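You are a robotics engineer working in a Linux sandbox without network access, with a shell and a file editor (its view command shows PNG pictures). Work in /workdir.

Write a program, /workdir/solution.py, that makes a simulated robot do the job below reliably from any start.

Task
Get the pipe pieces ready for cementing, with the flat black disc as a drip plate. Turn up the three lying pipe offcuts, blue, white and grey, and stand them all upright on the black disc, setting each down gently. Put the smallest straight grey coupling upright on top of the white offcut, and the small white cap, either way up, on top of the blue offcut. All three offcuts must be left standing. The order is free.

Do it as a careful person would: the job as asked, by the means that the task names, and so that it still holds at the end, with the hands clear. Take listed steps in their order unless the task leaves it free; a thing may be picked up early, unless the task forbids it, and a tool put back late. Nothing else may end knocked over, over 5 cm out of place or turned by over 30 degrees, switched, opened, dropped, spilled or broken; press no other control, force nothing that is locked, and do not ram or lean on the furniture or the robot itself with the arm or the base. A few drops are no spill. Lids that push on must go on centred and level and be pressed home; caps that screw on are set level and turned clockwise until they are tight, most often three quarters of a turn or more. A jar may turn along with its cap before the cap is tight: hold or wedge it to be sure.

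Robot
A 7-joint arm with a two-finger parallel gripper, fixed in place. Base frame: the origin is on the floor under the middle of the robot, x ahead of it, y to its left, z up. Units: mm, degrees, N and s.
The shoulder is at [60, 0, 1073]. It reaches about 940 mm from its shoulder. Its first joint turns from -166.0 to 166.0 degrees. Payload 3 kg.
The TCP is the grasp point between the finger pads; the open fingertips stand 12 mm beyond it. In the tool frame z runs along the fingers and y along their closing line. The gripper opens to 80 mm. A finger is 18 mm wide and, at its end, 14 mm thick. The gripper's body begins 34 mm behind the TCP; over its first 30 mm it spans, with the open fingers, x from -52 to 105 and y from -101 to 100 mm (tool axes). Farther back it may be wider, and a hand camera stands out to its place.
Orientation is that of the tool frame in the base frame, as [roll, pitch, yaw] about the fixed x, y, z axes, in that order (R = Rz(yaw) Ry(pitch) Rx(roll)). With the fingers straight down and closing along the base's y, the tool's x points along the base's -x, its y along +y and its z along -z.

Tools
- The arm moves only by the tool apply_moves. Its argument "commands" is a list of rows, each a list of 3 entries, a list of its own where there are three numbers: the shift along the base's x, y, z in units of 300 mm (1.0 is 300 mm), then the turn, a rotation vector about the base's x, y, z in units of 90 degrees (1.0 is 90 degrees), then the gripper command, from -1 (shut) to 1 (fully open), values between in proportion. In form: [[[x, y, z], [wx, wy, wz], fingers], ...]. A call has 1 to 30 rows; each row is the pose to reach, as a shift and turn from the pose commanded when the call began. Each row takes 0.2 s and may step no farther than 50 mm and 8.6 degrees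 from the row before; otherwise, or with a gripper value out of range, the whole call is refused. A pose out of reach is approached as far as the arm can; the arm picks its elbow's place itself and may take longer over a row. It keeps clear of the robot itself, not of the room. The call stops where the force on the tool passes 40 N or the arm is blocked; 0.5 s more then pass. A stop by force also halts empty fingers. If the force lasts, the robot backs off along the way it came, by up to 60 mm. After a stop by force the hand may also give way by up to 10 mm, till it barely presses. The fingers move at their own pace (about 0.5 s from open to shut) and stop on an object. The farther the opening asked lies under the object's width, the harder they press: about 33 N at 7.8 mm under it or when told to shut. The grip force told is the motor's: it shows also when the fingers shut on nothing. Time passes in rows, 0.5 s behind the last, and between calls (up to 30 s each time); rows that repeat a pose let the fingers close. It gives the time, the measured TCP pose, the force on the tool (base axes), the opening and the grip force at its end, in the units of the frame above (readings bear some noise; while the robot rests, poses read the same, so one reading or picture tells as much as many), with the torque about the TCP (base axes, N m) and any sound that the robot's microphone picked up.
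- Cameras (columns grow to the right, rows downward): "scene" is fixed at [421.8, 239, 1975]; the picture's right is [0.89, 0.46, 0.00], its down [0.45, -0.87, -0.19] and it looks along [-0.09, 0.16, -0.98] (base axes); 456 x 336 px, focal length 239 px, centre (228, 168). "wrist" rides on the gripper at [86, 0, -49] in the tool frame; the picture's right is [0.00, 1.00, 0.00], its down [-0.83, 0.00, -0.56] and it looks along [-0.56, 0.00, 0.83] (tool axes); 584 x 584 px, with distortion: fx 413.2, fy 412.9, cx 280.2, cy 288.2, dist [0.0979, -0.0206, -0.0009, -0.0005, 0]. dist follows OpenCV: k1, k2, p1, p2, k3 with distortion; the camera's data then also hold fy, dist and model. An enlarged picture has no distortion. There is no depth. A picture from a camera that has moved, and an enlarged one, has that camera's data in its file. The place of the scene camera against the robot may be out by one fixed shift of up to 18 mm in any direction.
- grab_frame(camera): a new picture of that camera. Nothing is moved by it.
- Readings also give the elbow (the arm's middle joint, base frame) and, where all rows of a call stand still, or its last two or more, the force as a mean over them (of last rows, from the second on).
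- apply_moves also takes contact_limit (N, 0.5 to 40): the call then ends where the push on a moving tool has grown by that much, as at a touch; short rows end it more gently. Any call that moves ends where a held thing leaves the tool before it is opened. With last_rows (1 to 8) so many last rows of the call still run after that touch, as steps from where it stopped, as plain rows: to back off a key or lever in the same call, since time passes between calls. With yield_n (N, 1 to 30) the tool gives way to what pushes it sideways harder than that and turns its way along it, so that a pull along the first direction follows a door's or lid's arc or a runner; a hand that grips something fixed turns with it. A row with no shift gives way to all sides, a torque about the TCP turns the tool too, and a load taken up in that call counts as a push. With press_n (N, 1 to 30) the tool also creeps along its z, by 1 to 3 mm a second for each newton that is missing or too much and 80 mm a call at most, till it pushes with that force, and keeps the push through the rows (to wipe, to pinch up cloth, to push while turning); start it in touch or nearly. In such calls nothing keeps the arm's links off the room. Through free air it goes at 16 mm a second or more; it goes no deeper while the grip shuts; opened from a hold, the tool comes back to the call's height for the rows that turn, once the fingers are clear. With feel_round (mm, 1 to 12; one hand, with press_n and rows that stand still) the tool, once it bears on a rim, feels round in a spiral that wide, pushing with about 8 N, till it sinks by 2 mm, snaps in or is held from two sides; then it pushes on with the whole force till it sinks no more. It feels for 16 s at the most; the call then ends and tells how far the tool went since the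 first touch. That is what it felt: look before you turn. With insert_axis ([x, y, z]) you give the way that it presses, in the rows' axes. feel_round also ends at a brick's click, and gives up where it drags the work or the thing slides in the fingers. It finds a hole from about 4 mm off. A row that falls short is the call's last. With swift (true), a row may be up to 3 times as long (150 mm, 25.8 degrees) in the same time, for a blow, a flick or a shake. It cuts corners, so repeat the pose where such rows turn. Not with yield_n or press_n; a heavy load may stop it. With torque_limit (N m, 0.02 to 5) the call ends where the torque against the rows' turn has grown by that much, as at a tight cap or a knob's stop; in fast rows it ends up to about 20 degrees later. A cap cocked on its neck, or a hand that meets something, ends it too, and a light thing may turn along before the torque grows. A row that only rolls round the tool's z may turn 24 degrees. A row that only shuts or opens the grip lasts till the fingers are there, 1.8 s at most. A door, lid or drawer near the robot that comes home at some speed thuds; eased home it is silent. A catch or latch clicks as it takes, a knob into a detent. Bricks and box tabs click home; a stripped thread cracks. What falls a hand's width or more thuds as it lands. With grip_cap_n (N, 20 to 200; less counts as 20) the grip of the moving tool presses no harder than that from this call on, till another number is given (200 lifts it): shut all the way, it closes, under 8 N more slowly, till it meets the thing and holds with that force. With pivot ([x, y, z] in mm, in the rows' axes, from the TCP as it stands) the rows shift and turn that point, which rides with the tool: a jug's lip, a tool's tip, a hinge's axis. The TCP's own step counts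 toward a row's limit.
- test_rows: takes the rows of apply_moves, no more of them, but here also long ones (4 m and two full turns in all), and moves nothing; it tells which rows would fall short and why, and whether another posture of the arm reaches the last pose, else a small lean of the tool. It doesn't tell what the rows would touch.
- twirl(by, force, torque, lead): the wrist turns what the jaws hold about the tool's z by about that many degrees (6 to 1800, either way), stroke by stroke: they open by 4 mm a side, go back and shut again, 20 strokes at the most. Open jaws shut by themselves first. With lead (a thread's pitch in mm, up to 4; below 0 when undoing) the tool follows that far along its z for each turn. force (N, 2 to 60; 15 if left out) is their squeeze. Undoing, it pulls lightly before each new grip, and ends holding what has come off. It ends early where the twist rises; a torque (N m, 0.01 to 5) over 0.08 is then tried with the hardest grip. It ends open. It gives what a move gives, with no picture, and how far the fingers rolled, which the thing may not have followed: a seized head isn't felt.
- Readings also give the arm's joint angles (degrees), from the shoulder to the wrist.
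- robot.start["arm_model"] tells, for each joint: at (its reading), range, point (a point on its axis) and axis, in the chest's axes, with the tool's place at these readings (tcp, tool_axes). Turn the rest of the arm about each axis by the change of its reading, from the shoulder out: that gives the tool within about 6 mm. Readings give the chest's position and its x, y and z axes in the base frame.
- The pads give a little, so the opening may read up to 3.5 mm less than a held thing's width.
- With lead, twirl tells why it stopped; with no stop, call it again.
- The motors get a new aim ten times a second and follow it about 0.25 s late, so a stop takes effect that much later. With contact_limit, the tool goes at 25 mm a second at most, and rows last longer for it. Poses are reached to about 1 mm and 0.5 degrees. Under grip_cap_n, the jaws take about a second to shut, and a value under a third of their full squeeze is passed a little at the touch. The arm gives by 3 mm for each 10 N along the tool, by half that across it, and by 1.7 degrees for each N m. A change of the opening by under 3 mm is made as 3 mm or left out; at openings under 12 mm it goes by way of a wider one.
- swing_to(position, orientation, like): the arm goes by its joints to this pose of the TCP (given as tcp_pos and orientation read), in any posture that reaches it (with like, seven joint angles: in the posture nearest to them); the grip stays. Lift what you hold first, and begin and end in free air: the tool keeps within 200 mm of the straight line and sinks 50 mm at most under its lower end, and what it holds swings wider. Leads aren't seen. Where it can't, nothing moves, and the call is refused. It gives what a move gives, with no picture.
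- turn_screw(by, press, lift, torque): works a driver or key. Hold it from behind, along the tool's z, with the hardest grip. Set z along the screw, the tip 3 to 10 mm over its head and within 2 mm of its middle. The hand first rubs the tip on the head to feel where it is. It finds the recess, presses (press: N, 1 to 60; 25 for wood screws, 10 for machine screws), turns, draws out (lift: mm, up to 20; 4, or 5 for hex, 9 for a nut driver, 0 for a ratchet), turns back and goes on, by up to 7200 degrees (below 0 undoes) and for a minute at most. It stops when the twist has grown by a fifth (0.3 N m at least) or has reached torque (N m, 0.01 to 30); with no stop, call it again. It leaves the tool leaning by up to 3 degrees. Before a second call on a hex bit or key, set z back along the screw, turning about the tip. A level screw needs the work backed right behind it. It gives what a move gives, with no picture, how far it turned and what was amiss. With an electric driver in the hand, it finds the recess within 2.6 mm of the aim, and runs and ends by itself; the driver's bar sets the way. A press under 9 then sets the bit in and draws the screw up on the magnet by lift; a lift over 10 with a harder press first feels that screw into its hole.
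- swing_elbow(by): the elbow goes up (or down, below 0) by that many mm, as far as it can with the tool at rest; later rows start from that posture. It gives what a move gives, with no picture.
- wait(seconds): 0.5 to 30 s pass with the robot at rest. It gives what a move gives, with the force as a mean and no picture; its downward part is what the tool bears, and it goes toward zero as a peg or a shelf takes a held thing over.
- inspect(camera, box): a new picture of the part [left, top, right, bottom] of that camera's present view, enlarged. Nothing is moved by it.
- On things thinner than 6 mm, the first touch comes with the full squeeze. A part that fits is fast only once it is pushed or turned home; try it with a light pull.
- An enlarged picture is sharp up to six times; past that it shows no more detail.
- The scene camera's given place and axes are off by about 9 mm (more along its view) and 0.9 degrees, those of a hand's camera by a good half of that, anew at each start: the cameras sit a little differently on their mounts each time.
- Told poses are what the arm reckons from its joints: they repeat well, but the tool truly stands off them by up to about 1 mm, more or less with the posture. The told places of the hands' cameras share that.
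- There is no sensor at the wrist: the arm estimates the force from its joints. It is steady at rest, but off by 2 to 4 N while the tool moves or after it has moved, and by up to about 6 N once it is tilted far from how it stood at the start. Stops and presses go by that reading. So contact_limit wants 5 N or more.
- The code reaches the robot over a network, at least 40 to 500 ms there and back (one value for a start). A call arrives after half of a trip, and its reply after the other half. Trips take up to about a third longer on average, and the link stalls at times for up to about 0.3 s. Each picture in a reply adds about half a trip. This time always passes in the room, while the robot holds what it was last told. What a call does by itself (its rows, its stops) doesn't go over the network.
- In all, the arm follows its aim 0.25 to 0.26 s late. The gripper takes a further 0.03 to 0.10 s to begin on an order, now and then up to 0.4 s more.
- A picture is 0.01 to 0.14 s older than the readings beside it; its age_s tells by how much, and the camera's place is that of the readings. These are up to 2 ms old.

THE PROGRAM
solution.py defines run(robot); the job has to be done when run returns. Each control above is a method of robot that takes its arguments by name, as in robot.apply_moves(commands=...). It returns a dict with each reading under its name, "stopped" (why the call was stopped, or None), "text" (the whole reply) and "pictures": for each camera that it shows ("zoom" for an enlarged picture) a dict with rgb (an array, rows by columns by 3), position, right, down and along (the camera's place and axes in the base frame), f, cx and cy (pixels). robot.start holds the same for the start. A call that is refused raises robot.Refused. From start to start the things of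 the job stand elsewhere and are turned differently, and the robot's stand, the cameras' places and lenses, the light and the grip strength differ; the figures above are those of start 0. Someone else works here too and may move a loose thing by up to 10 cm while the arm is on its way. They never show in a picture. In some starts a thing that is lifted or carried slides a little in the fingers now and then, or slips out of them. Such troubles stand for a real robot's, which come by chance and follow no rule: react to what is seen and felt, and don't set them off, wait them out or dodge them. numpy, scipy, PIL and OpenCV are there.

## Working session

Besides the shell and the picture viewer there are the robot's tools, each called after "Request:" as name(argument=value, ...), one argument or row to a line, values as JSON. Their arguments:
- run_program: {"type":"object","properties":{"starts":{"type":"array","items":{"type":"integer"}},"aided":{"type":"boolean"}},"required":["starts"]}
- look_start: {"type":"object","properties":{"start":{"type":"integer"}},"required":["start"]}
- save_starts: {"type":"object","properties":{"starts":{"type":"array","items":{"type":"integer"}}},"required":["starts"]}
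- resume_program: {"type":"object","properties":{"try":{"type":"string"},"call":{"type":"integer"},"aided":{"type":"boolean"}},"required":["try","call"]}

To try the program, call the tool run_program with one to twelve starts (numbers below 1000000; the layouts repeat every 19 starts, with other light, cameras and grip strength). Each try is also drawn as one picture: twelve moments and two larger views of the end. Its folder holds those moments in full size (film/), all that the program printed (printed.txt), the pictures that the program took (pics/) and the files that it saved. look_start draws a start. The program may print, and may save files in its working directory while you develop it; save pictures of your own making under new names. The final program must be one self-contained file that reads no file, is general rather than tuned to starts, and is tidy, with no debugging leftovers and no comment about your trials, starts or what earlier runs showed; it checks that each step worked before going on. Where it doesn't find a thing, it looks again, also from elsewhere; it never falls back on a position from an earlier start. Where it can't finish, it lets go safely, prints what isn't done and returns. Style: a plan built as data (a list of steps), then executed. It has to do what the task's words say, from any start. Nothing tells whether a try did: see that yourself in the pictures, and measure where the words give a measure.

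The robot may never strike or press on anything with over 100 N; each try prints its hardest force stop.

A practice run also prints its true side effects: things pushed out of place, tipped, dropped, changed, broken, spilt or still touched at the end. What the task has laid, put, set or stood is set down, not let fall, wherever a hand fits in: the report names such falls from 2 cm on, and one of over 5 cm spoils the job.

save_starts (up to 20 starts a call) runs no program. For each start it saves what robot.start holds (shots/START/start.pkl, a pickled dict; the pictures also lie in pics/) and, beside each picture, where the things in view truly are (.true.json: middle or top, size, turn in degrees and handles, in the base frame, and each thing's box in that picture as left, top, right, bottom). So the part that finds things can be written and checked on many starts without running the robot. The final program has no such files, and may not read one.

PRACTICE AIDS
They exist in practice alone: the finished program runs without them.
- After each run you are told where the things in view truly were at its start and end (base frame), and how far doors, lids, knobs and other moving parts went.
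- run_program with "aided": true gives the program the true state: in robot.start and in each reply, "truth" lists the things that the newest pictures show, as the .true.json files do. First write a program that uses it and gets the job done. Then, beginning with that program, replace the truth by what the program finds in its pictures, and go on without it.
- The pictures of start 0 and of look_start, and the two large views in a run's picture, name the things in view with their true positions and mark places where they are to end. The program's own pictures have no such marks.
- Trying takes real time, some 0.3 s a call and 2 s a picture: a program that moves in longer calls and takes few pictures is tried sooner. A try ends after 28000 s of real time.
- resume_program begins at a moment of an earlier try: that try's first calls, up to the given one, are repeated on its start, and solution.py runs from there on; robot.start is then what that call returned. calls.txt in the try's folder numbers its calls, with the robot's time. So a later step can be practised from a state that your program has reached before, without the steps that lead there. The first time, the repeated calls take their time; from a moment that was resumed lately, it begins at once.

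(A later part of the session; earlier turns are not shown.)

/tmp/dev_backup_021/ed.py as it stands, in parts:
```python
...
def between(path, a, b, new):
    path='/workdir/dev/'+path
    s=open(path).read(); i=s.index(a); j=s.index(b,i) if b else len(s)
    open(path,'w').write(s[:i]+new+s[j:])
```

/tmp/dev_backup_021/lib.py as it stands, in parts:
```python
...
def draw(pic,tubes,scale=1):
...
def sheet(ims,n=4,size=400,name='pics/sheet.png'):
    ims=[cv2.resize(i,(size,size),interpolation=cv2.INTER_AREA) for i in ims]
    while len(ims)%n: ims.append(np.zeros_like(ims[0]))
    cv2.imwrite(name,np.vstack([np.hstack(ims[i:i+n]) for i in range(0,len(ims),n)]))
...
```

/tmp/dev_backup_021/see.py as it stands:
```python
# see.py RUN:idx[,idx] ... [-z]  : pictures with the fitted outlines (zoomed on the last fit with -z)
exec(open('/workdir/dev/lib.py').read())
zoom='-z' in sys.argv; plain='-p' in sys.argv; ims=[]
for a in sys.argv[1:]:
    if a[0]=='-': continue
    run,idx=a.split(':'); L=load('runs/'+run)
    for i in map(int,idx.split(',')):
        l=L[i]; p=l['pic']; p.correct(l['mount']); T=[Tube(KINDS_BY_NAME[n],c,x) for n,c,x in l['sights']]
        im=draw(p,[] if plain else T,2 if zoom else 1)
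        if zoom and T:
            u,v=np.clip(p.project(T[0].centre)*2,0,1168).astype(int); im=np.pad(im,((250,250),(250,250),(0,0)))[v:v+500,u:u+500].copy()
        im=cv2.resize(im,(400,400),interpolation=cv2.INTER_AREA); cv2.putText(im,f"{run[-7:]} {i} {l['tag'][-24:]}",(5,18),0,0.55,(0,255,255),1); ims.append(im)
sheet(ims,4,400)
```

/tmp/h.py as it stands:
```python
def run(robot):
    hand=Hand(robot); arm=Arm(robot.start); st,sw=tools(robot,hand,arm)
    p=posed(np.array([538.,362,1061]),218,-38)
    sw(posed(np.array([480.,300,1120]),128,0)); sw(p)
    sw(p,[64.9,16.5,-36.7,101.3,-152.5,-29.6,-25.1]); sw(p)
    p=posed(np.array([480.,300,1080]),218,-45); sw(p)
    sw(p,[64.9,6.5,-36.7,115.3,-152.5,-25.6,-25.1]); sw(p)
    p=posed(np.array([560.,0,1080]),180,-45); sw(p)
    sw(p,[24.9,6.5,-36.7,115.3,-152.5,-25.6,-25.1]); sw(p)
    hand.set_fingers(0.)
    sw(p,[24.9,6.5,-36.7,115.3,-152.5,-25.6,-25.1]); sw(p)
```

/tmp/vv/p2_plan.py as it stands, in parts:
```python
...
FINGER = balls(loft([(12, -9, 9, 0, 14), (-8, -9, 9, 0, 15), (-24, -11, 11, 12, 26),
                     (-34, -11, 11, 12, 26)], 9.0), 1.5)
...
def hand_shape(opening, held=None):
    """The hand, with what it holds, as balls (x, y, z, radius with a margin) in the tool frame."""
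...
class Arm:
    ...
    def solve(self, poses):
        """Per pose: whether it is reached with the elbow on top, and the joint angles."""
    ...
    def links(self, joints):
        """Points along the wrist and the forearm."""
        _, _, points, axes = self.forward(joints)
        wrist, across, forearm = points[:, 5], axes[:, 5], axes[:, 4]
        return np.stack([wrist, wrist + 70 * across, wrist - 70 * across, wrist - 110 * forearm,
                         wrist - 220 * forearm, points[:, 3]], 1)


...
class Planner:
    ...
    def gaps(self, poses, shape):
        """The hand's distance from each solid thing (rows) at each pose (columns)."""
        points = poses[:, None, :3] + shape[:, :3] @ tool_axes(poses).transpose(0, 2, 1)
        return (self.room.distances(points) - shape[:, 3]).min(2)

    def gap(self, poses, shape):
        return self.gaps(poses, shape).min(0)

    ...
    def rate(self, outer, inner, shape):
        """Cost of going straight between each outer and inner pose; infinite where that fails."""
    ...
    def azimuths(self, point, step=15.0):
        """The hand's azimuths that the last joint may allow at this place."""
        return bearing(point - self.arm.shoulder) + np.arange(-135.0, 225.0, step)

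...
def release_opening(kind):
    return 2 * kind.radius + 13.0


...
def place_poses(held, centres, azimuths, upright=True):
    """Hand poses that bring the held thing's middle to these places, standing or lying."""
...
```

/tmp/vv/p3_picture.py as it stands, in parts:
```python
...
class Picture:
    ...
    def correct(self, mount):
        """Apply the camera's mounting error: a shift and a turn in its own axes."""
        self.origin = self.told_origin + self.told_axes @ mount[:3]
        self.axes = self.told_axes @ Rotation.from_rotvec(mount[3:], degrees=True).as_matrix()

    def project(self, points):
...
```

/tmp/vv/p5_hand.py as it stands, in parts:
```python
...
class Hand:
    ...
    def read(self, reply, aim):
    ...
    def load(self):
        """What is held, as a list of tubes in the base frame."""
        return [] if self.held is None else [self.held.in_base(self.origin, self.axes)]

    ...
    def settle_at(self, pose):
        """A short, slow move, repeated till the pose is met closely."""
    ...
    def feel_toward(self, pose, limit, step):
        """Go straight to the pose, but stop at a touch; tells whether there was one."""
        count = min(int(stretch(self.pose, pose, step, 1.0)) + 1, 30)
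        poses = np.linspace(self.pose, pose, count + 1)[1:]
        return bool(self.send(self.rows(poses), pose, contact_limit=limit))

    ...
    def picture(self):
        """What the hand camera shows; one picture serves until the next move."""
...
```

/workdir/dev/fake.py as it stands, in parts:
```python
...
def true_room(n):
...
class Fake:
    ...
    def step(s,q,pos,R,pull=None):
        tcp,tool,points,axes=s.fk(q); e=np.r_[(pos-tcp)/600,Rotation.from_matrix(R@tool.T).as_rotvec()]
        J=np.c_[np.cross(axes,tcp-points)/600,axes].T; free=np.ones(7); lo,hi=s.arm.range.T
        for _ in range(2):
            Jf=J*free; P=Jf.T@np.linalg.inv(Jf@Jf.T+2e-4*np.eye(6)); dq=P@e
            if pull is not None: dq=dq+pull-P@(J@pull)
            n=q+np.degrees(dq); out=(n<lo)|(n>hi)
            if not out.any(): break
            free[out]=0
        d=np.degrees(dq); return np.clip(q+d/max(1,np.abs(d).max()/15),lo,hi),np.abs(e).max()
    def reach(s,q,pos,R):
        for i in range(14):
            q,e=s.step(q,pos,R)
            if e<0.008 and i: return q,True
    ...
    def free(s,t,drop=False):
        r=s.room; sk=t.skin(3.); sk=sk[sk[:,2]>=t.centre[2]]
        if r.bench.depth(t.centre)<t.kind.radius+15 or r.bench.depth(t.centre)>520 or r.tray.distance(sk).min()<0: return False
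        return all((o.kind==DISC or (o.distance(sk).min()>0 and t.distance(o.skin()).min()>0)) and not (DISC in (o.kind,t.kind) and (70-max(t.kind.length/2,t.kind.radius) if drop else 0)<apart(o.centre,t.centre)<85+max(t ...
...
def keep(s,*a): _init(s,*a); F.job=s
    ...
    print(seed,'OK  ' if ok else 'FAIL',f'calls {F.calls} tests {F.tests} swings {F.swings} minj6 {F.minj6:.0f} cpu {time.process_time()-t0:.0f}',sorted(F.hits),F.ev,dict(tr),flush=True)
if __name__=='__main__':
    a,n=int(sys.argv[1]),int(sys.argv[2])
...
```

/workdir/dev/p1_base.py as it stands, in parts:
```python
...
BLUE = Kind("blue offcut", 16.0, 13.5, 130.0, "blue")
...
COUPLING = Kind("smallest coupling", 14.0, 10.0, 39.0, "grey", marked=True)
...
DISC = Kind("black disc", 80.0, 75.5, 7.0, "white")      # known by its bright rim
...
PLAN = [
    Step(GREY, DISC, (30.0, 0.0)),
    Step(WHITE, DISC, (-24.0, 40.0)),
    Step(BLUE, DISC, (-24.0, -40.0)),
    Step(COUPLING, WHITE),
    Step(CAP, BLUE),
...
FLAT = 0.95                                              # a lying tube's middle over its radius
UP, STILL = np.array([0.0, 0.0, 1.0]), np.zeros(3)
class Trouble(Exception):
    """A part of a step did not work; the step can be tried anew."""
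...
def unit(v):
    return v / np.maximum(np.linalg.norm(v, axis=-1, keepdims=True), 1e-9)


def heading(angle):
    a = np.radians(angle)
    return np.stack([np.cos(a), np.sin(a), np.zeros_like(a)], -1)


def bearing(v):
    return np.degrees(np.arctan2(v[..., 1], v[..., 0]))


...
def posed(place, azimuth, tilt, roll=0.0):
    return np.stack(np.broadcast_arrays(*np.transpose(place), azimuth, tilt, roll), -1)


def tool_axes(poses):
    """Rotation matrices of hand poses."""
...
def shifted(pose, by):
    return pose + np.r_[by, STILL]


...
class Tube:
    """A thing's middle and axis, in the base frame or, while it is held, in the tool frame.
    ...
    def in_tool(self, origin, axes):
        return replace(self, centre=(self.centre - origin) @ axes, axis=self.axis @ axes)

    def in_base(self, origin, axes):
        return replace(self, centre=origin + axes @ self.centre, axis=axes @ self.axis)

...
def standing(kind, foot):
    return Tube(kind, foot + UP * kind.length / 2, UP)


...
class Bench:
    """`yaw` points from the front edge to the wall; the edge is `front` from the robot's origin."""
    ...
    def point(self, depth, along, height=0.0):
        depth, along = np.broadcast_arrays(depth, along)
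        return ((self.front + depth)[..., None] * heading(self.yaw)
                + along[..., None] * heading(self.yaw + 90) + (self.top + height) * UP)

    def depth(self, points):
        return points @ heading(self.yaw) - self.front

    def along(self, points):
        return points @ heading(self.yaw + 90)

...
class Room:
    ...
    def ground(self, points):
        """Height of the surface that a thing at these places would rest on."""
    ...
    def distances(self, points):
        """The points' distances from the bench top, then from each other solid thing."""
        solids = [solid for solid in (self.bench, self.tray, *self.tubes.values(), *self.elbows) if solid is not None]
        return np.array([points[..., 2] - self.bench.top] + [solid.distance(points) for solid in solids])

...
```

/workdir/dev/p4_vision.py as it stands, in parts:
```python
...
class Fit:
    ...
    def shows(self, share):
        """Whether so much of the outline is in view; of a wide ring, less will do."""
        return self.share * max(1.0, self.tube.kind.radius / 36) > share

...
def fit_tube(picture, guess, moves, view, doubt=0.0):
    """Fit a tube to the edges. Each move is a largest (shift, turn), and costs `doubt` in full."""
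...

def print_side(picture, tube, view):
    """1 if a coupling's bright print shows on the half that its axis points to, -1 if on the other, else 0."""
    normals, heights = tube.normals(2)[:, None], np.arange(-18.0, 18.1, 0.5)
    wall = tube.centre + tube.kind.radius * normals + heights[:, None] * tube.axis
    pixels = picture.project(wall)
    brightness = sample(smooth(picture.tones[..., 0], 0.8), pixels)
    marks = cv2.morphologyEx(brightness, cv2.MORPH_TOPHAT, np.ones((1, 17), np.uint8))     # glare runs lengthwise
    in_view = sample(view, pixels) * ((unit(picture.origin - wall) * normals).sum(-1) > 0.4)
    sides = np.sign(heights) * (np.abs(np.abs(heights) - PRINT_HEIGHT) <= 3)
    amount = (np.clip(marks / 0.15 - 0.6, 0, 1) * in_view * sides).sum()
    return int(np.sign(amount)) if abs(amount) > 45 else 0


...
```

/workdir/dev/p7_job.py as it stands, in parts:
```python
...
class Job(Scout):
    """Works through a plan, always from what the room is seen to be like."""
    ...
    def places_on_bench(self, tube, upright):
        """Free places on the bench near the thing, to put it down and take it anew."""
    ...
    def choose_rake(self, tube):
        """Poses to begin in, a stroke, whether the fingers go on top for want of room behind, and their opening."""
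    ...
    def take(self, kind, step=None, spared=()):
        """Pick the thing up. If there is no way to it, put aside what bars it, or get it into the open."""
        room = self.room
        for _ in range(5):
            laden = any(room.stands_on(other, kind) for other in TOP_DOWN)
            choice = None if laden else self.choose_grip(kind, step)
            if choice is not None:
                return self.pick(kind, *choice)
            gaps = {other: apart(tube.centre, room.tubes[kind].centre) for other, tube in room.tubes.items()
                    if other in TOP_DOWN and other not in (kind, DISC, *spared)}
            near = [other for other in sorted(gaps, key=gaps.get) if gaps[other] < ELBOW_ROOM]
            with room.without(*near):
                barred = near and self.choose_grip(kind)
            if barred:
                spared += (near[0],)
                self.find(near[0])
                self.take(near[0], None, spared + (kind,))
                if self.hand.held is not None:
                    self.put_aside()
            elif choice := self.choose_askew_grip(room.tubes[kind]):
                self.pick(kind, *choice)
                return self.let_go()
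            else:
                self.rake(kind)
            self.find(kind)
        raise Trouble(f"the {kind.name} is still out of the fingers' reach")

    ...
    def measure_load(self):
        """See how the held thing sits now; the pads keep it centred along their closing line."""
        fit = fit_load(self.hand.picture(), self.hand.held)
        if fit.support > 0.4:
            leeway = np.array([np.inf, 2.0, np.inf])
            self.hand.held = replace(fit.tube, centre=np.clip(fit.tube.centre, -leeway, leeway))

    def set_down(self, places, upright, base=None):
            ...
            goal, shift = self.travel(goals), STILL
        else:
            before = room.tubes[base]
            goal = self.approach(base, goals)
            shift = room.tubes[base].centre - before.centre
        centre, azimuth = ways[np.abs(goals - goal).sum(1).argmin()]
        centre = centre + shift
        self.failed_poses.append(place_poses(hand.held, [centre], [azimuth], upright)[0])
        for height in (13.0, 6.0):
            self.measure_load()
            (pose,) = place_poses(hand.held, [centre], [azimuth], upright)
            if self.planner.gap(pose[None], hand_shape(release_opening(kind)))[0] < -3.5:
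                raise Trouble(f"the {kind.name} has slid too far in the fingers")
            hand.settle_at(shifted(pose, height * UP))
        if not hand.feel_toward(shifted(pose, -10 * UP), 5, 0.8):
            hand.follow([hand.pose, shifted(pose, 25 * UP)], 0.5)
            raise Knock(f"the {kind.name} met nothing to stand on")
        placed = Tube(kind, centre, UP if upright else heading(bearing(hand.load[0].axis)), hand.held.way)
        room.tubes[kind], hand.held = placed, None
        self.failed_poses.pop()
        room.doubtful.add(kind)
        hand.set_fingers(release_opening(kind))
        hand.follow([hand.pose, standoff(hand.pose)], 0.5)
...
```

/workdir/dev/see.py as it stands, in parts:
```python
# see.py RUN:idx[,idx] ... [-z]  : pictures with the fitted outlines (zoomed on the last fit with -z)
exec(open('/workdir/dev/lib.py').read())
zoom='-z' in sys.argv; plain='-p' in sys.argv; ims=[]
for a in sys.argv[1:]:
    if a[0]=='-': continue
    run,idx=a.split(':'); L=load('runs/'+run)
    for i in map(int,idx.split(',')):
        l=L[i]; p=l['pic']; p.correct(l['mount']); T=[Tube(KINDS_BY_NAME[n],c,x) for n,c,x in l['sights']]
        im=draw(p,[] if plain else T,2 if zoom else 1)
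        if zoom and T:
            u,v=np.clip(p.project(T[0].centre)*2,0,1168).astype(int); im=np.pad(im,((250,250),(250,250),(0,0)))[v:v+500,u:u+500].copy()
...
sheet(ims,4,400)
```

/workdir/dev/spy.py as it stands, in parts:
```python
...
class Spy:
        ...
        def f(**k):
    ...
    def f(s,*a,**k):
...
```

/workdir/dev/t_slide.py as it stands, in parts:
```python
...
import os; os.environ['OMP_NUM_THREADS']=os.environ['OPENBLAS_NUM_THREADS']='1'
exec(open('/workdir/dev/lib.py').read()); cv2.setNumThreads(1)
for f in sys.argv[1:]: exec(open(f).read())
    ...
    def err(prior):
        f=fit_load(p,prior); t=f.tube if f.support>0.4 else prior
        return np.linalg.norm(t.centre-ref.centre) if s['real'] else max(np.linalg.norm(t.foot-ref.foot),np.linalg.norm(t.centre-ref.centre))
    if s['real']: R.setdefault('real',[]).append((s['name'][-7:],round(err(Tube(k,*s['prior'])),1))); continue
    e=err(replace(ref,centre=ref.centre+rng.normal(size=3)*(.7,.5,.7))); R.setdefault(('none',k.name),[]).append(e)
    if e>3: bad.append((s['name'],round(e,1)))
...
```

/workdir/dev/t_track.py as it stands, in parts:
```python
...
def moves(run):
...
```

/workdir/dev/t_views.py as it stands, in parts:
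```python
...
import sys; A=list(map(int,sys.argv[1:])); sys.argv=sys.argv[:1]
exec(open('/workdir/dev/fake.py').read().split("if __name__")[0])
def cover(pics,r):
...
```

```bash
cd /workdir; mkdir -p /tmp/v; cat > /tmp/v/a.py <<'EOF'
CH=float(os.environ.get('CH',0.3)); BIAS=float(os.environ.get('BIAS',0.03)); DO=float(os.environ.get('DO',0.01))
def fit_load(picture, held):
    origin, axes, _ = picture.hand
    tube, closing = held.in_base(origin, axes), axes[:, 1]
    across = np.cross(closing, tube.axis)
    firm = [(2 * way, STILL) for way in (tube.axis, across, closing)]
    fits = [fit_tube(picture, tube, firm, picture.open_view, 0.02)]
    reach = min(36.0, 0.65 * tube.kind.length)
    for slide in np.array([-2, 0, 2]) / 3 * reach:
        slid = replace(tube, centre=tube.centre + slide * tube.axis)
        loose = [(reach / 3 * tube.axis, STILL), (6 * across, STILL), firm[2],
                 (np.radians(20) * np.cross(closing, slid.centre - origin), 20 * closing)]
        fits.append(fit_tube(picture, slid, loose, picture.open_view, DO))
    fit = max(fits, key=lambda fit: fit.share * (fit.support - CH) + BIAS * (fit is fits[0]))
    return replace(fit, tube=fit.tube.in_tool(origin, axes))
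EOF
(python dev/t_slide.py /tmp/v/a.py > /tmp/o1 & CH=0.4 BIAS=0.02 python dev/t_slide.py /tmp/v/a.py > /tmp/o2; wait); cat /tmp/o1 /tmp/o2
```

```text
real art2:46=1.2 rt11:11=6.3 t300:27=1.0 t300:28=2.7 t309:17=0.5 t309:23=7.0 t309:24=5.8 t309:25=6.4 t391:32=1.6 t432:47=3.0 t432:48=1.0 t432:49=3.0 t432:50=2.9 t432:51=43.2 t432:52=44.7 t432:53=12.2 t432:54=12.9 t432:55=13.2 t432:56=27.7 t434:56=1.5
none  blue n14 med 0.4 >3:1 >6:0 | grey n17 med 0.2 >3:0 >6:0 | coupling n32 med 0.2 >3:2 >6:0 | cap n20 med 0.4 >3:0 >6:0 | white n27 med 0.4 >3:0 >6:0 
slid  blue n14 med 4.5 >3:10 >6:6 | grey n17 med 1.2 >3:3 >6:2 | coupling n32 med 0.6 >3:3 >6:1 | cap n20 med 0.6 >3:0 >6:0 | white n27 med 1.1 >3:2 >6:0 
bad none [('/019_start10:27', np.float64(3.1)), ('031_start309:55', np.float64(3.1)), ('035_start414:45', np.float64(3.6))] cpu 86
real art2:46=1.2 rt11:11=6.3 t300:27=1.0 t300:28=2.7 t309:17=0.5 t309:23=7.0 t309:24=5.8 t309:25=6.4 t391:32=1.6 t432:47=3.0 t432:48=1.0 t432:49=3.0 t432:50=2.9 t432:51=43.2 t432:52=44.7 t432:53=12.2 t432:54=12.9 t432:55=13.2 t432:56=27.7 t434:56=1.5
none  blue n14 med 0.5 >3:1 >6:0 | grey n17 med 0.2 >3:0 >6:0 | coupling n32 med 0.2 >3:2 >6:0 | cap n20 med 0.5 >3:0 >6:0 | white n27 med 0.4 >3:0 >6:0 
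slid  blue n14 med 4.5 >3:10 >6:6 | grey n17 med 1.2 >3:4 >6:3 | coupling n32 med 0.6 >3:3 >6:1 | cap n20 med 0.6 >3:0 >6:0 | white n27 med 1.1 >3:2 >6:0 
bad none [('/019_start10:27', np.float64(3.1)), ('031_start309:55', np.float64(3.1)), ('035_start414:45', np.float64(3.6))] cpu 87
```

```bash
cd /workdir; python - <<'EOF'
s=open('dev/t_slide.py').read()
s=s.replace("        f=fit_load(p,prior); t=f.tube if f.support>0.4 else prior\n","        f=fit_load(p,prior); t=f.tube if f.support>0.4 else prior\n        if np.linalg.norm(t.centre-ref.centre)>(3.5 if k!=BLUE else 5) and not s['name'][-6:-1]=='432:5':\n            im=draw(p,[t.in_base(*s['hand'][:2])],1); cv2.putText(im,f\"{s['name'][-7:]} s={f.support:.2f} {(t.centre-ref.centre)@ref.axis:.0f} p{(prior.centre-ref.centre)@ref.axis:.0f}\",(5,30),0,0.9,(0,255,255),2); IMS.append(im)\n")
s=s.replace("bad=[]","bad=[]; IMS=[]")+"sheet(IMS[:15],5,320)\n"
open('dev/t_slide.py','w').write(s)
EOF
python dev/t_slide.py /tmp/v/a.py | tail -1
```

```text
bad none [('/019_start10:27', np.float64(3.1)), ('031_start309:55', np.float64(3.1)), ('035_start414:45', np.float64(3.6))] cpu 84
```

View /workdir/pics/sheet.png

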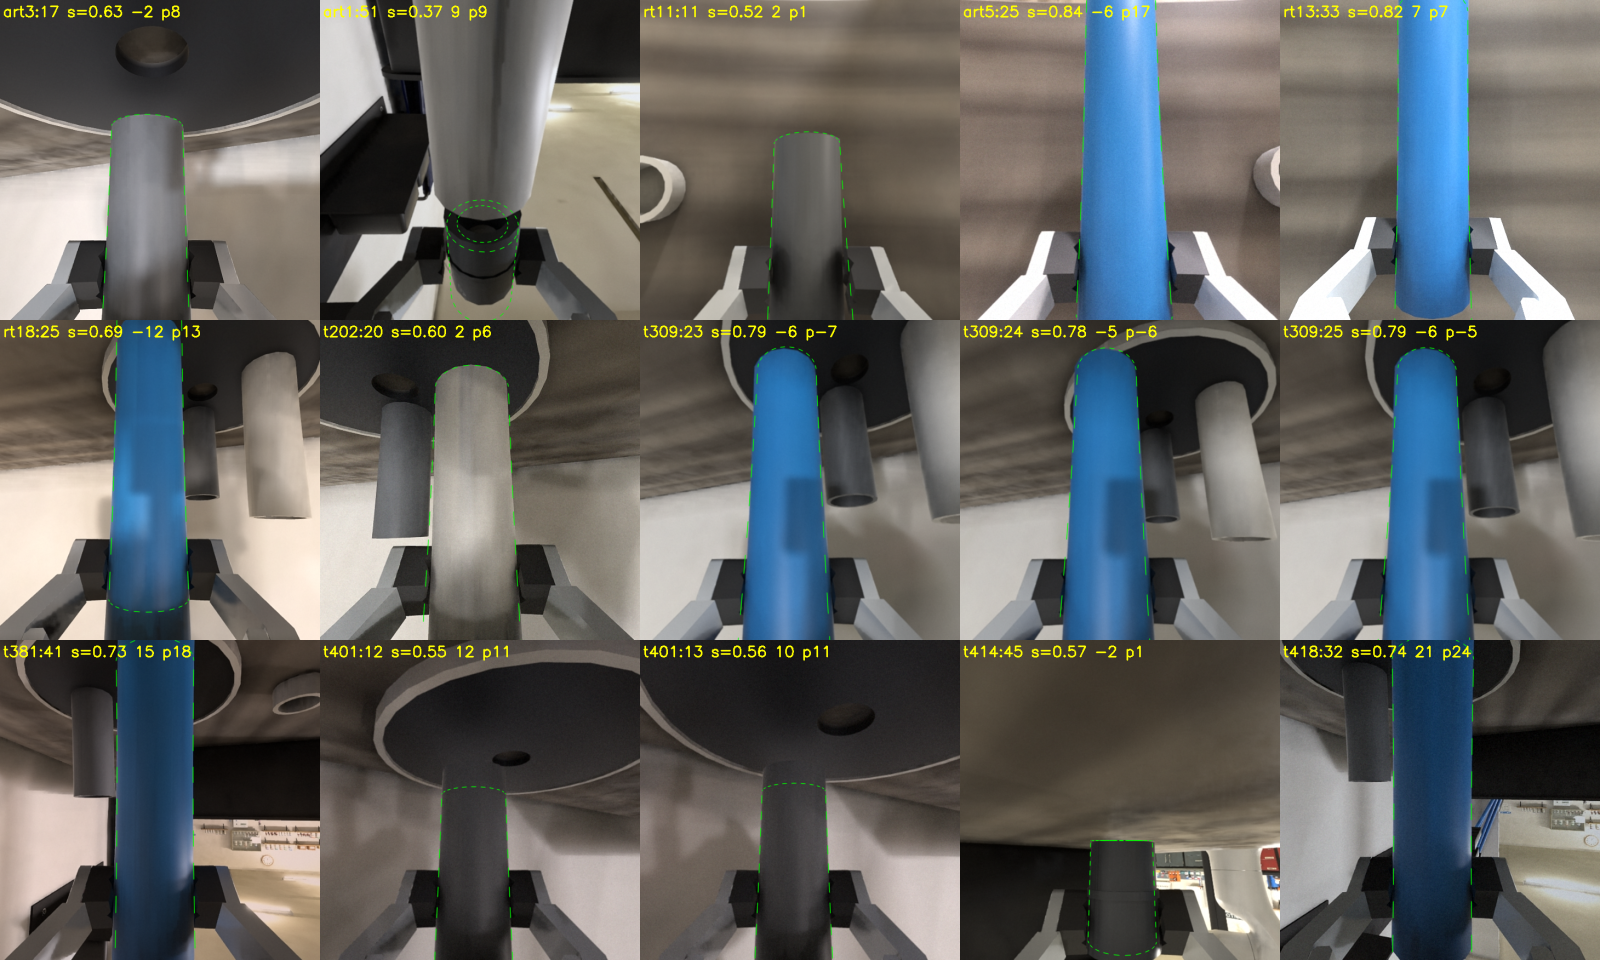

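```bash
cd /workdir; python - <<'EOF'
import re,glob,numpy as np
R=[];F=[]
for d in sorted(glob.glob('runs/0*')):
    if int(d[5:8])<19: continue
    try: T=open(d+'/moves.txt').read().splitlines()
    except Exception: continue
    tag='';prev=None
    for i,l in enumerate(T):
        if l.startswith('>'): tag=l.split(None,2)[2]
        m=re.match(r'     ([\d.]+) (\d+) \[(.*?)\] \[(.*?)\] \[(.*?)\] ([\d.]+) \[.*?\] (.*)',l)
        if not m: continue
        p=np.array(m[3].split(','),float); f=np.array(m[5].split(','),float)
        if m[7].startswith('stopped') and 'left the tool' not in m[7]:
            if 'set_down' in tag: R.append((prev[2]-p[2],f[2],d[5:],tag,m[7][:110]))
            else: F.append((d[5:],tag,(p-prev).round(),f,m[7][:60]))
        prev=p
a=np.array([r[:2] for r in R]); print(len(R),np.percentile(a[:,0],[0,2,10,50,90,98,100]).round(1),np.percentile(a[:,1],[0,2,10,50,90,100]).round(1))
for r in sorted(R)[:6]: print(r)
print(len(F)); [print(f) for f in F if 'rake' not in f[1]]
EOF
```

```text
200 [ 0.2  4.   4.8  6.   7.3  8.3 24.6] [-3.5 -2.6 -0.8  1.2  2.5  4. ]
(np.float64(0.1999999999999318), np.float64(2.7), '036_start432', 'set_down black disc', 'stopped in row 6: the force on the tool changed by as much as was asked; the commanded pose now lies on the ro')
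(np.float64(3.2000000000000455), np.float64(0.5), '033_start381', 'set_down black disc', 'stopped in row 8: the force on the tool changed by as much as was asked; the commanded pose now lies on the ro')
(np.float64(3.2999999999999545), np.float64(1.4), '020_start212', 'set_down black disc', 'stopped in row 10: the force on the tool changed by as much as was asked; the commanded pose now lies on the r')
(np.float64(4.0), np.float64(-0.3), '033_start381', 'set_down blue offcut', 'stopped in row 11: the force on the tool changed by as much as was asked; the commanded pose now lies on the r')
(np.float64(4.0), np.float64(1.5), '020_start16', 'set_down blue offcut', 'stopped in row 10: the force on the tool changed by as much as was asked; the commanded pose now lies on the r')
(np.float64(4.0), np.float64(2.7), '019_start2', 'set_down blue offcut', 'stopped in row 10: the force on the tool changed by as much as was asked; the commanded pose now lies on the r')
12
('035_start410', 'let_go', array([-0.,  0., -9.]), array([1.1, 0.8, 0.9]), 'stopped in row 8: the force on the tool changed by as much a')
('035_start411', 'let_go', array([  0.,  -0., -10.]), array([-0.6,  0.1,  1.9]), 'stopped in row 8: the force on the tool changed by as much a')
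('035_start414', 'let_go', array([  0.,   0., -10.]), array([-0.1, -0.5, -0.1]), 'stopped in row 8: the force on the tool changed by as much a')
```

```bash
cd /workdir; cat > /tmp/e3.py <<'EOF'
import sys; sys.path.insert(0,'/workdir/dev')
from ed import *
between('p4_vision.py','def fit_load(','def print_side','''def fit_load(picture, held):
    """Fit the held thing; that it has slid or swung round the pads is believed only on clear signs."""
    origin, axes, _ = picture.hand
    tube, closing = held.in_base(origin, axes), axes[:, 1]
    across, stride = np.cross(closing, tube.axis), min(12.0, 0.22 * tube.kind.length) * tube.axis
    firm = [(2 * way, STILL) for way in (tube.axis, across, closing)]
    fits = [fit_tube(picture, tube, firm, picture.open_view, 0.02)]
    for centre in (tube.centre - 2 * stride, tube.centre, tube.centre + 2 * stride):
        swing = (np.radians(20) * np.cross(closing, centre - origin), 20 * closing)
        loose = [(stride, STILL), (6 * across, STILL), firm[2], swing]
        fits.append(fit_tube(picture, replace(tube, centre=centre), loose, picture.open_view, 0.01))
    fit = max(fits, key=lambda fit: fit.share * (fit.support - 0.3) + 0.03 * (fit is fits[0]))
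    return replace(fit, tube=fit.tube.in_tool(origin, axes))


''')
between('p7_job.py','        for height in (13.0, 6.0):','        if not hand.feel_toward(shifted(pose, -10','''        for _ in range(2):
            self.measure_load()
            (pose,) = place_poses(hand.held, [centre], [azimuth], upright)
            if self.planner.gap(pose[None], hand_shape(release_opening(kind)))[0] < -3.5:
                raise Trouble(f"the {kind.name} has slid too far in the fingers")
            above = shifted(pose, 13 * UP)
            if above[2] > hand.pose[2] + 3:                 # it has slid down, so rise before going across
                hand.settle_at(shifted(hand.pose, (above - hand.pose)[2] * UP))
            hand.settle_at(above)
''')
EOF
python /tmp/e3.py; python dev/t_slide.py | cut -c1-400
cat > dev/t_back.py <<'EOF'
"""Map of where a fallen coupling can be got back, three offcuts standing: python dev/t_back.py layout [variant.py..]"""
import sys; N=int(sys.argv[1]); VAR=sys.argv[2:]; sys.argv=sys.argv[:1]
exec(open('/workdir/dev/fake.py').read().split("if __name__")[0])
for f in VAR: exec(open(f).read())
def case(n,d,a,yaw,kind=COUPLING,show=False):
    global F
    F=Fake(n); job=Job(F,PLAN); r=F.room
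    c=r.tubes[DISC].top; ah=bearing(c-job.planner.arm.shoulder)
    for s in PLAN[:3]: r.tubes[s.thing]=standing(s.thing,c+s.spot[0]*heading(ah)+s.spot[1]*heading(ah+90))
    c=r.bench.point(float(d),r.bench.along(r.tray.centre)+a); c[2]=r.ground(c)
    x=Tube(kind,c+FLAT*kind.radius*UP,heading(r.bench.yaw+yaw),1) if yaw is not None else replace(standing(kind,c),way=1)
    d0=r.bench.depth(x.centre); keep=r.bench; r.bench=replace(keep,front=keep.front+15); ok=F.free(x,True); r.bench=keep
    if not ok: return ' '
    r.tubes[kind]=x; room=job.room; room.bench=replace(r.bench,doubt=10); room.tray=r.tray; room.tubes=dict(r.tubes); room.elbows=r.elbows
    pl=room.bench.along(np.array([room.tray.centre]+[u.centre for u in true_room(n%19).tubes.values()])); room.span=pl.min(),pl.max()
    log=[]
    def rk(k):
        ch=job.choose_rake(room.tubes[k]); stroke,top=ch[1:3]; log.append('T' if top else 'R'); show and print('  rake',ch[0][0].round(),stroke.round(),ch[2:])
        room.tubes[k]=replace(room.tubes[k],centre=room.tubes[k].centre+(stroke-3*unit(stroke))*(.5 if top else 1))
    def pk(k,g,p): log.append(('S' if g.askew else 'P') if k==kind else 'a'); job.took=room.tubes.pop(k); show and print('  pick',k.name,g,p[0].round())
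    def aside(): t=job.took; room.tubes[t.kind]=replace(t,centre=job.places_on_bench(t,t.upright)[0][0])
    job.rake,job.pick,job.find,job.put_aside,job.let_go=rk,pk,lambda k:None,aside,aside
    for _ in range(2):
        try: job.take(kind,next(s for s in PLAN if s.thing==kind)); return log[0]
        except Trouble as e:
            if 'still out' not in str(e): break
    return '#'
if __name__=='__main__' and N>=0:
    rng=np.random.default_rng(0); t0=time.process_time(); r=true_room(N); tot=''
    print('layout',N,'front',round(r.bench.front),'tray along',round(r.bench.along(r.tray.centre)),'disc',np.round([r.bench.depth(r.tubes[DISC].centre),r.bench.along(r.tubes[DISC].centre-r.tray.centre)]))
    for d in (25,55,360,410,440,470,500,528):
        row=''.join(case(N,d,a,rng.uniform(0,180)) for a in range(180,-901,-72)); print(f'{d:4d}',row,flush=True); tot+=row
    print('fail',tot.count('#'),'cpu',round(time.process_time()-t0))
EOF
(python dev/t_back.py 16 > /tmp/o1 & python dev/t_back.py 7 > /tmp/o2; wait); paste /tmp/o1 /tmp/o2 | column -t -s$'\t'
```

```text
real art2:46=1.2 rt11:11=6.3 t300:27=1.0 t300:28=2.7 t309:17=0.5 t309:23=7.0 t309:24=5.8 t309:25=6.4 t391:32=1.6 t432:47=3.0 t432:48=1.0 t432:49=3.0 t432:50=2.9 t432:51=43.2 t432:52=44.7 t432:53=12.2 t432:54=12.9 t432:55=13.2 t432:56=27.7 t434:56=1.5
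none  blue n14 med 0.4 >3:1 >6:0 | grey n17 med 0.2 >3:0 >6:0 | coupling n32 med 0.2 >3:1 >6:0 | cap n20 med 0.4 >3:0 >6:0 | white n27 med 0.4 >3:0 >6:0 
slid  blue n14 med 4.5 >3:10 >6:6 | grey n17 med 1.2 >3:3 >6:2 | coupling n32 med 0.7 >3:3 >6:1 | cap n20 med 0.6 >3:0 >6:0 | white n27 med 1.1 >3:2 >6:0 
bad none [('/019_start10:27', np.float64(3.1)), ('035_start414:45', np.float64(3.8))] cpu 87bash: column: command not found
```

```bash
cd /workdir; cat /tmp/o1 /tmp/o2; python - <<'EOF'
import pickle
s=pickle.load(open('/workdir/shots/0/start.pkl','rb')); print(s['arm_model']['range'])
EOF
```

```text
layout 16 front 336 tray along 170 disc [ 382. -469.]
  25                 
  55    ###PPPPPPPPPP
 360   R # SP   PSPS#
 410 #     Pa   PSST#
 440 ######SR   SSS##
 470 ######TTT aSRT##
 500 ################
 528 ################
fail 55 cpu 171
layout 7 front 436 tray along 220 disc [ 478. -409.]
  25                 
  55    RRRPPPPPPPPPP
 360   R # SP#P#SSP##
 410 #     aP  PPS###
 440 ######T   SST###
 470 ######T   #T####
 500 #######   ######
 528 #######   ######
fail 55 cpu 271
[[-164.0, 164.0], [-99.0, 99.0], [-164.0, 164.0], [6.0, 174.0], [-164.0, 164.0], [-33.0, 179.0], [-209.0, 119.0]]
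```

```bash
cd /workdir; cat > /tmp/bf.py <<'EOF'
import sys; sys.argv=sys.argv[:1]
exec(open('/workdir/dev/fake.py').read().split("if __name__")[0])
for n,d,a in ((16,500,-300),(16,528,-300),(16,528,-700),(7,500,-220),(7,528,-220),(5,528,-220),(14,457,-188),(16,457,0)):
    F=Fake(n); job=Job(F,PLAN); r=F.room; room=job.room; room.bench=replace(r.bench,doubt=10); room.tray=r.tray; room.tubes={}; pl=job.planner
    c=r.bench.point(float(d),r.bench.along(r.tray.centre)+a,17.)
    az,tilt,roll=np.array(list(itertools.product(pl.azimuths(c),np.arange(-80.,41,8),(0,-14.,14,-28,28,-42,42)))).T
    P=posed(c,az,tilt,roll); ax=tool_axes(P); P[:,2]=np.maximum(c[2],862.5-(FINGER[:,:3]@ax.transpose(0,2,1))[...,2].min(1)+2)
    P=P[pl.gap(P,hand_shape(42.))>0]; out=f'layout {n} d{d} a{a} hand-clear {len(P)} (roll0 {(P[:,5]==0).sum()})'
    for LEAST_BEND in (8.,-25.):
        if not len(P): break
        ok,j=pl.arm.solve(P); link=room.distances(pl.arm.links(j)).min((0,2)); g=ok&(link>68)
        h=[np.isfinite(pl.rate(shifted(P[g],v),P[g],hand_shape(42.))).sum() for v in (65*UP,30*UP,25*UP-50*heading(r.bench.yaw))]
        out+=f'\n    bend {LEAST_BEND}: ik {ok.sum()} links {g.sum()} (55: {(ok&(link>55)).sum()}) hover65/30/back {h} '+' '.join(str(np.r_[p[3]-r.bench.yaw,p[4:],q[5]].round().astype(int).tolist()).replace(' ','') for p,q in list(zip(P[g],j[g]))[::max(1,g.sum()//5)][:6])
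    print(out)
EOF
python /tmp/bf.py
```

```text
layout 16 d500 a-300 hand-clear 4 (roll0 4)
    bend 8.0: ik 4 links 1 (55: 2) hover65/30/back [np.int64(0), np.int64(0), np.int64(1)] [24,32,0,23]
    bend -25.0: ik 4 links 1 (55: 2) hover65/30/back [np.int64(0), np.int64(0), np.int64(1)] [24,32,0,23]
layout 16 d528 a-300 hand-clear 0 (roll0 0)
layout 16 d528 a-700 hand-clear 0 (roll0 0)
layout 7 d500 a-220 hand-clear 0 (roll0 0)
layout 7 d528 a-220 hand-clear 0 (roll0 0)
layout 5 d528 a-220 hand-clear 0 (roll0 0)
layout 14 d457 a-188 hand-clear 0 (roll0 0)
layout 16 d457 a0 hand-clear 0 (roll0 0)
```

```bash
cd /workdir; cat > /tmp/bf2.py <<'EOF'
import sys; sys.argv=sys.argv[:1]
exec(open('/workdir/dev/fake.py').read().split("if __name__")[0])
np.set_printoptions(precision=0,suppress=True,linewidth=200)
for n,d,a in ((16,500,-300),(16,500,-600)):
    F=Fake(n); job=Job(F,PLAN); r=F.room; room=job.room; room.bench=replace(r.bench,doubt=10); room.tray=r.tray; room.tubes={}; pl=job.planner
    c=r.bench.point(float(d),r.bench.along(r.tray.centre)+a,17.)
    print(n,d,a,pl.azimuths(c)[[0,-1]]-45)
    for az in (180,150,120,0,30):
        t=np.array([-10,-20,-30,-40,-50.])*(1 if az>90 else -1)
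        P=posed(c,az+45.,t); g=pl.gaps(P,hand_shape(42.)); ok,j=pl.arm.solve(P)
        print(az,'bench',g[0],'wall',g[1],'tray',g[2],'ik',ok.astype(int),'j6',j[:,5],'link',room.distances(pl.arm.links(j)).min((0,2)))
EOF
python /tmp/bf2.py
```

```text
16 500 -300 [-141.  204.]
180 bench [2. 1. 1. 1. 1.] wall [-66. -49. -30. -11.   6.] tray [45. 26.  9. -5. -8.] ik [1 1 1 0 0] j6 [49. 32. 15.  8.  8.] link [99. 77. 51. 29.  9.]
150 bench [2. 1. 1. 1. 1.] wall [-63. -49. -32. -16.  -1.] tray [ 67.  44.  22.   1. -20.] ik [1 1 1 1 0] j6 [51. 35. 21.  8.  8.] link [92. 63. 30. 16. 73.]
120 bench [2. 1. 1. 1. 1.] wall [-61. -53. -49. -45. -41.] tray [ 67.  44.  21.  -1. -21.] ik [1 1 1 1 1] j6 [57. 48. 42. 38. 38.] link [83. 68. 44. 23.  6.]
0 bench [  2.   1.   1. -17. -34.] wall [-21. -10.  14.  24.  24.] tray [45. 26.  8. -5. -6.] ik [1 1 1 0 0] j6 [49. 32. 15.  8.  8.] link [99. 77. 51. 29. 24.]
30 bench [  2.   1.   1. -17. -34.] wall [-28. -18. -10.  -4.   2.] tray [30. 30. 30. 30. 31.] ik [1 1 1 1 1] j6 [53. 39. 29. 20. 13.] link [ 89. 101. 105. 110. 100.]
16 500 -600 [-161.  184.]
180 bench [2. 1. 1. 1. 1.] wall [-66. -49. -30. -11.   6.] tray [297. 294. 293. 292. 292.] ik [0 0 0 0 0] j6 [68. 58. 41. 26. 15.] link [147. 134. 137. 104.  66.]
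150 bench [2. 1. 1. 1. 1.] wall [-63. -49. -32. -16.  -1.] tray [301. 287. 274. 264. 249.] ik [0 0 1 1 0] j6 [67. 55. 33. 15.  8.] link [151. 142. 149. 113.  72.]
120 bench [2. 1. 1. 1. 1.] wall [-61. -53. -49. -45. -41.] tray [333. 301. 261. 221. 184.] ik [0 0 1 1 1] j6 [68. 60. 51. 33. 24.] link [147. 145. 132. 108.  82.]
0 bench [  2.   1.   1. -17. -34.] wall [-21. -10.  14.  24.  24.] tray [299. 296. 295. 294. 293.] ik [0 0 1 1 1] j6 [68. 58. 42. 26. 15.] link [147. 135. 127. 105.  74.]
30 bench [  2.   1.   1. -17. -34.] wall [-28. -18. -10.  -4.   2.] tray [307. 312. 315. 319. 322.] ik [0 0 0 0 0] j6 [72. 66. 61. 58. 56.] link [140. 131. 115.  90.  63.]
```

```bash
cd /workdir; echo "HOVER=27." > /tmp/v/h.py; sed -i 's/for d in (25,55,360,410,440,470,500,528)/for d in (440,470,495,515,533)/; s/range(180,-901,-72)/range(-150,-800,-50)/' dev/t_back.py; (python dev/t_back.py 16 /tmp/v/h.py > /tmp/o1 & python dev/t_back.py 1 /tmp/v/h.py > /tmp/o2; wait); cat /tmp/o1 /tmp/o2
```

```text
layout 16 front 336 tray along 170 disc [ 382. -469.]
 440 ##SSR    aSPP
 470 ##TSRT  aSSTT
 495 ###TT####TT##
 515 ###TT########
 533 #############
fail 37 cpu 128
layout 1 front 436 tray along 271 disc [ 341. -366.]
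 440 #### aSSSPPTP
 470 ######TRRTT##
 495 ########TT###
 515 #############
 533 #############
fail 49 cpu 126
```

```bash
cd /workdir; python dev/see.py 036_start434:88,89 036_start432:47 035_start414:45 -p; python - <<'EOF'
exec(open('/workdir/dev/lib.py').read())
# overlay the shelf model on pictures that look toward the wall
ims=[]
for run in ('036_start434','036_start418','036_start426','036_start430','034_start401'):
    L=load('runs/'+run); best=[]
    for i,l in enumerate(L):
        if not l['room']['tray']: continue
        b=Bench(**l['room']['bench']); p=l['pic']; p.correct(l['mount']); t=b.along(l['room']['tray']['centre'])
        pts=b.point(425.,t+np.arange(-600,200,50.),320.); ok=p.shows(p.project(pts))&((pts-p.origin)@p.axes[:,2]>60)
        best.append((ok.sum(),i))
    for n,i in sorted(best)[::-1][:1]:
        l=L[i]; b=Bench(**l['room']['bench']); p=l['pic']; t=b.along(l['room']['tray']['centre']); im=draw(p,[],1); im=(255*(im/255.)**.6).astype(np.uint8)
        for (a0,a1),h,col in (((-700,-200),335.,(0,255,0)),((-200,250),305.,(0,0,255))):
            for d in (420.,550.):
                pts=b.point(d,t+np.linspace(a0,a1,60),h); pts=pts[(pts-p.origin)@p.axes[:,2]>40]
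                for u,v in p.project(pts): cv2.circle(im,(int(u),int(v)),2,col,-1)
        cv2.putText(im,f'{run} {i}',(5,20),0,.7,(0,255,255),2); ims.append(im)
sheet(ims[:4],4,400)
EOF
```

```text
(no output)
```

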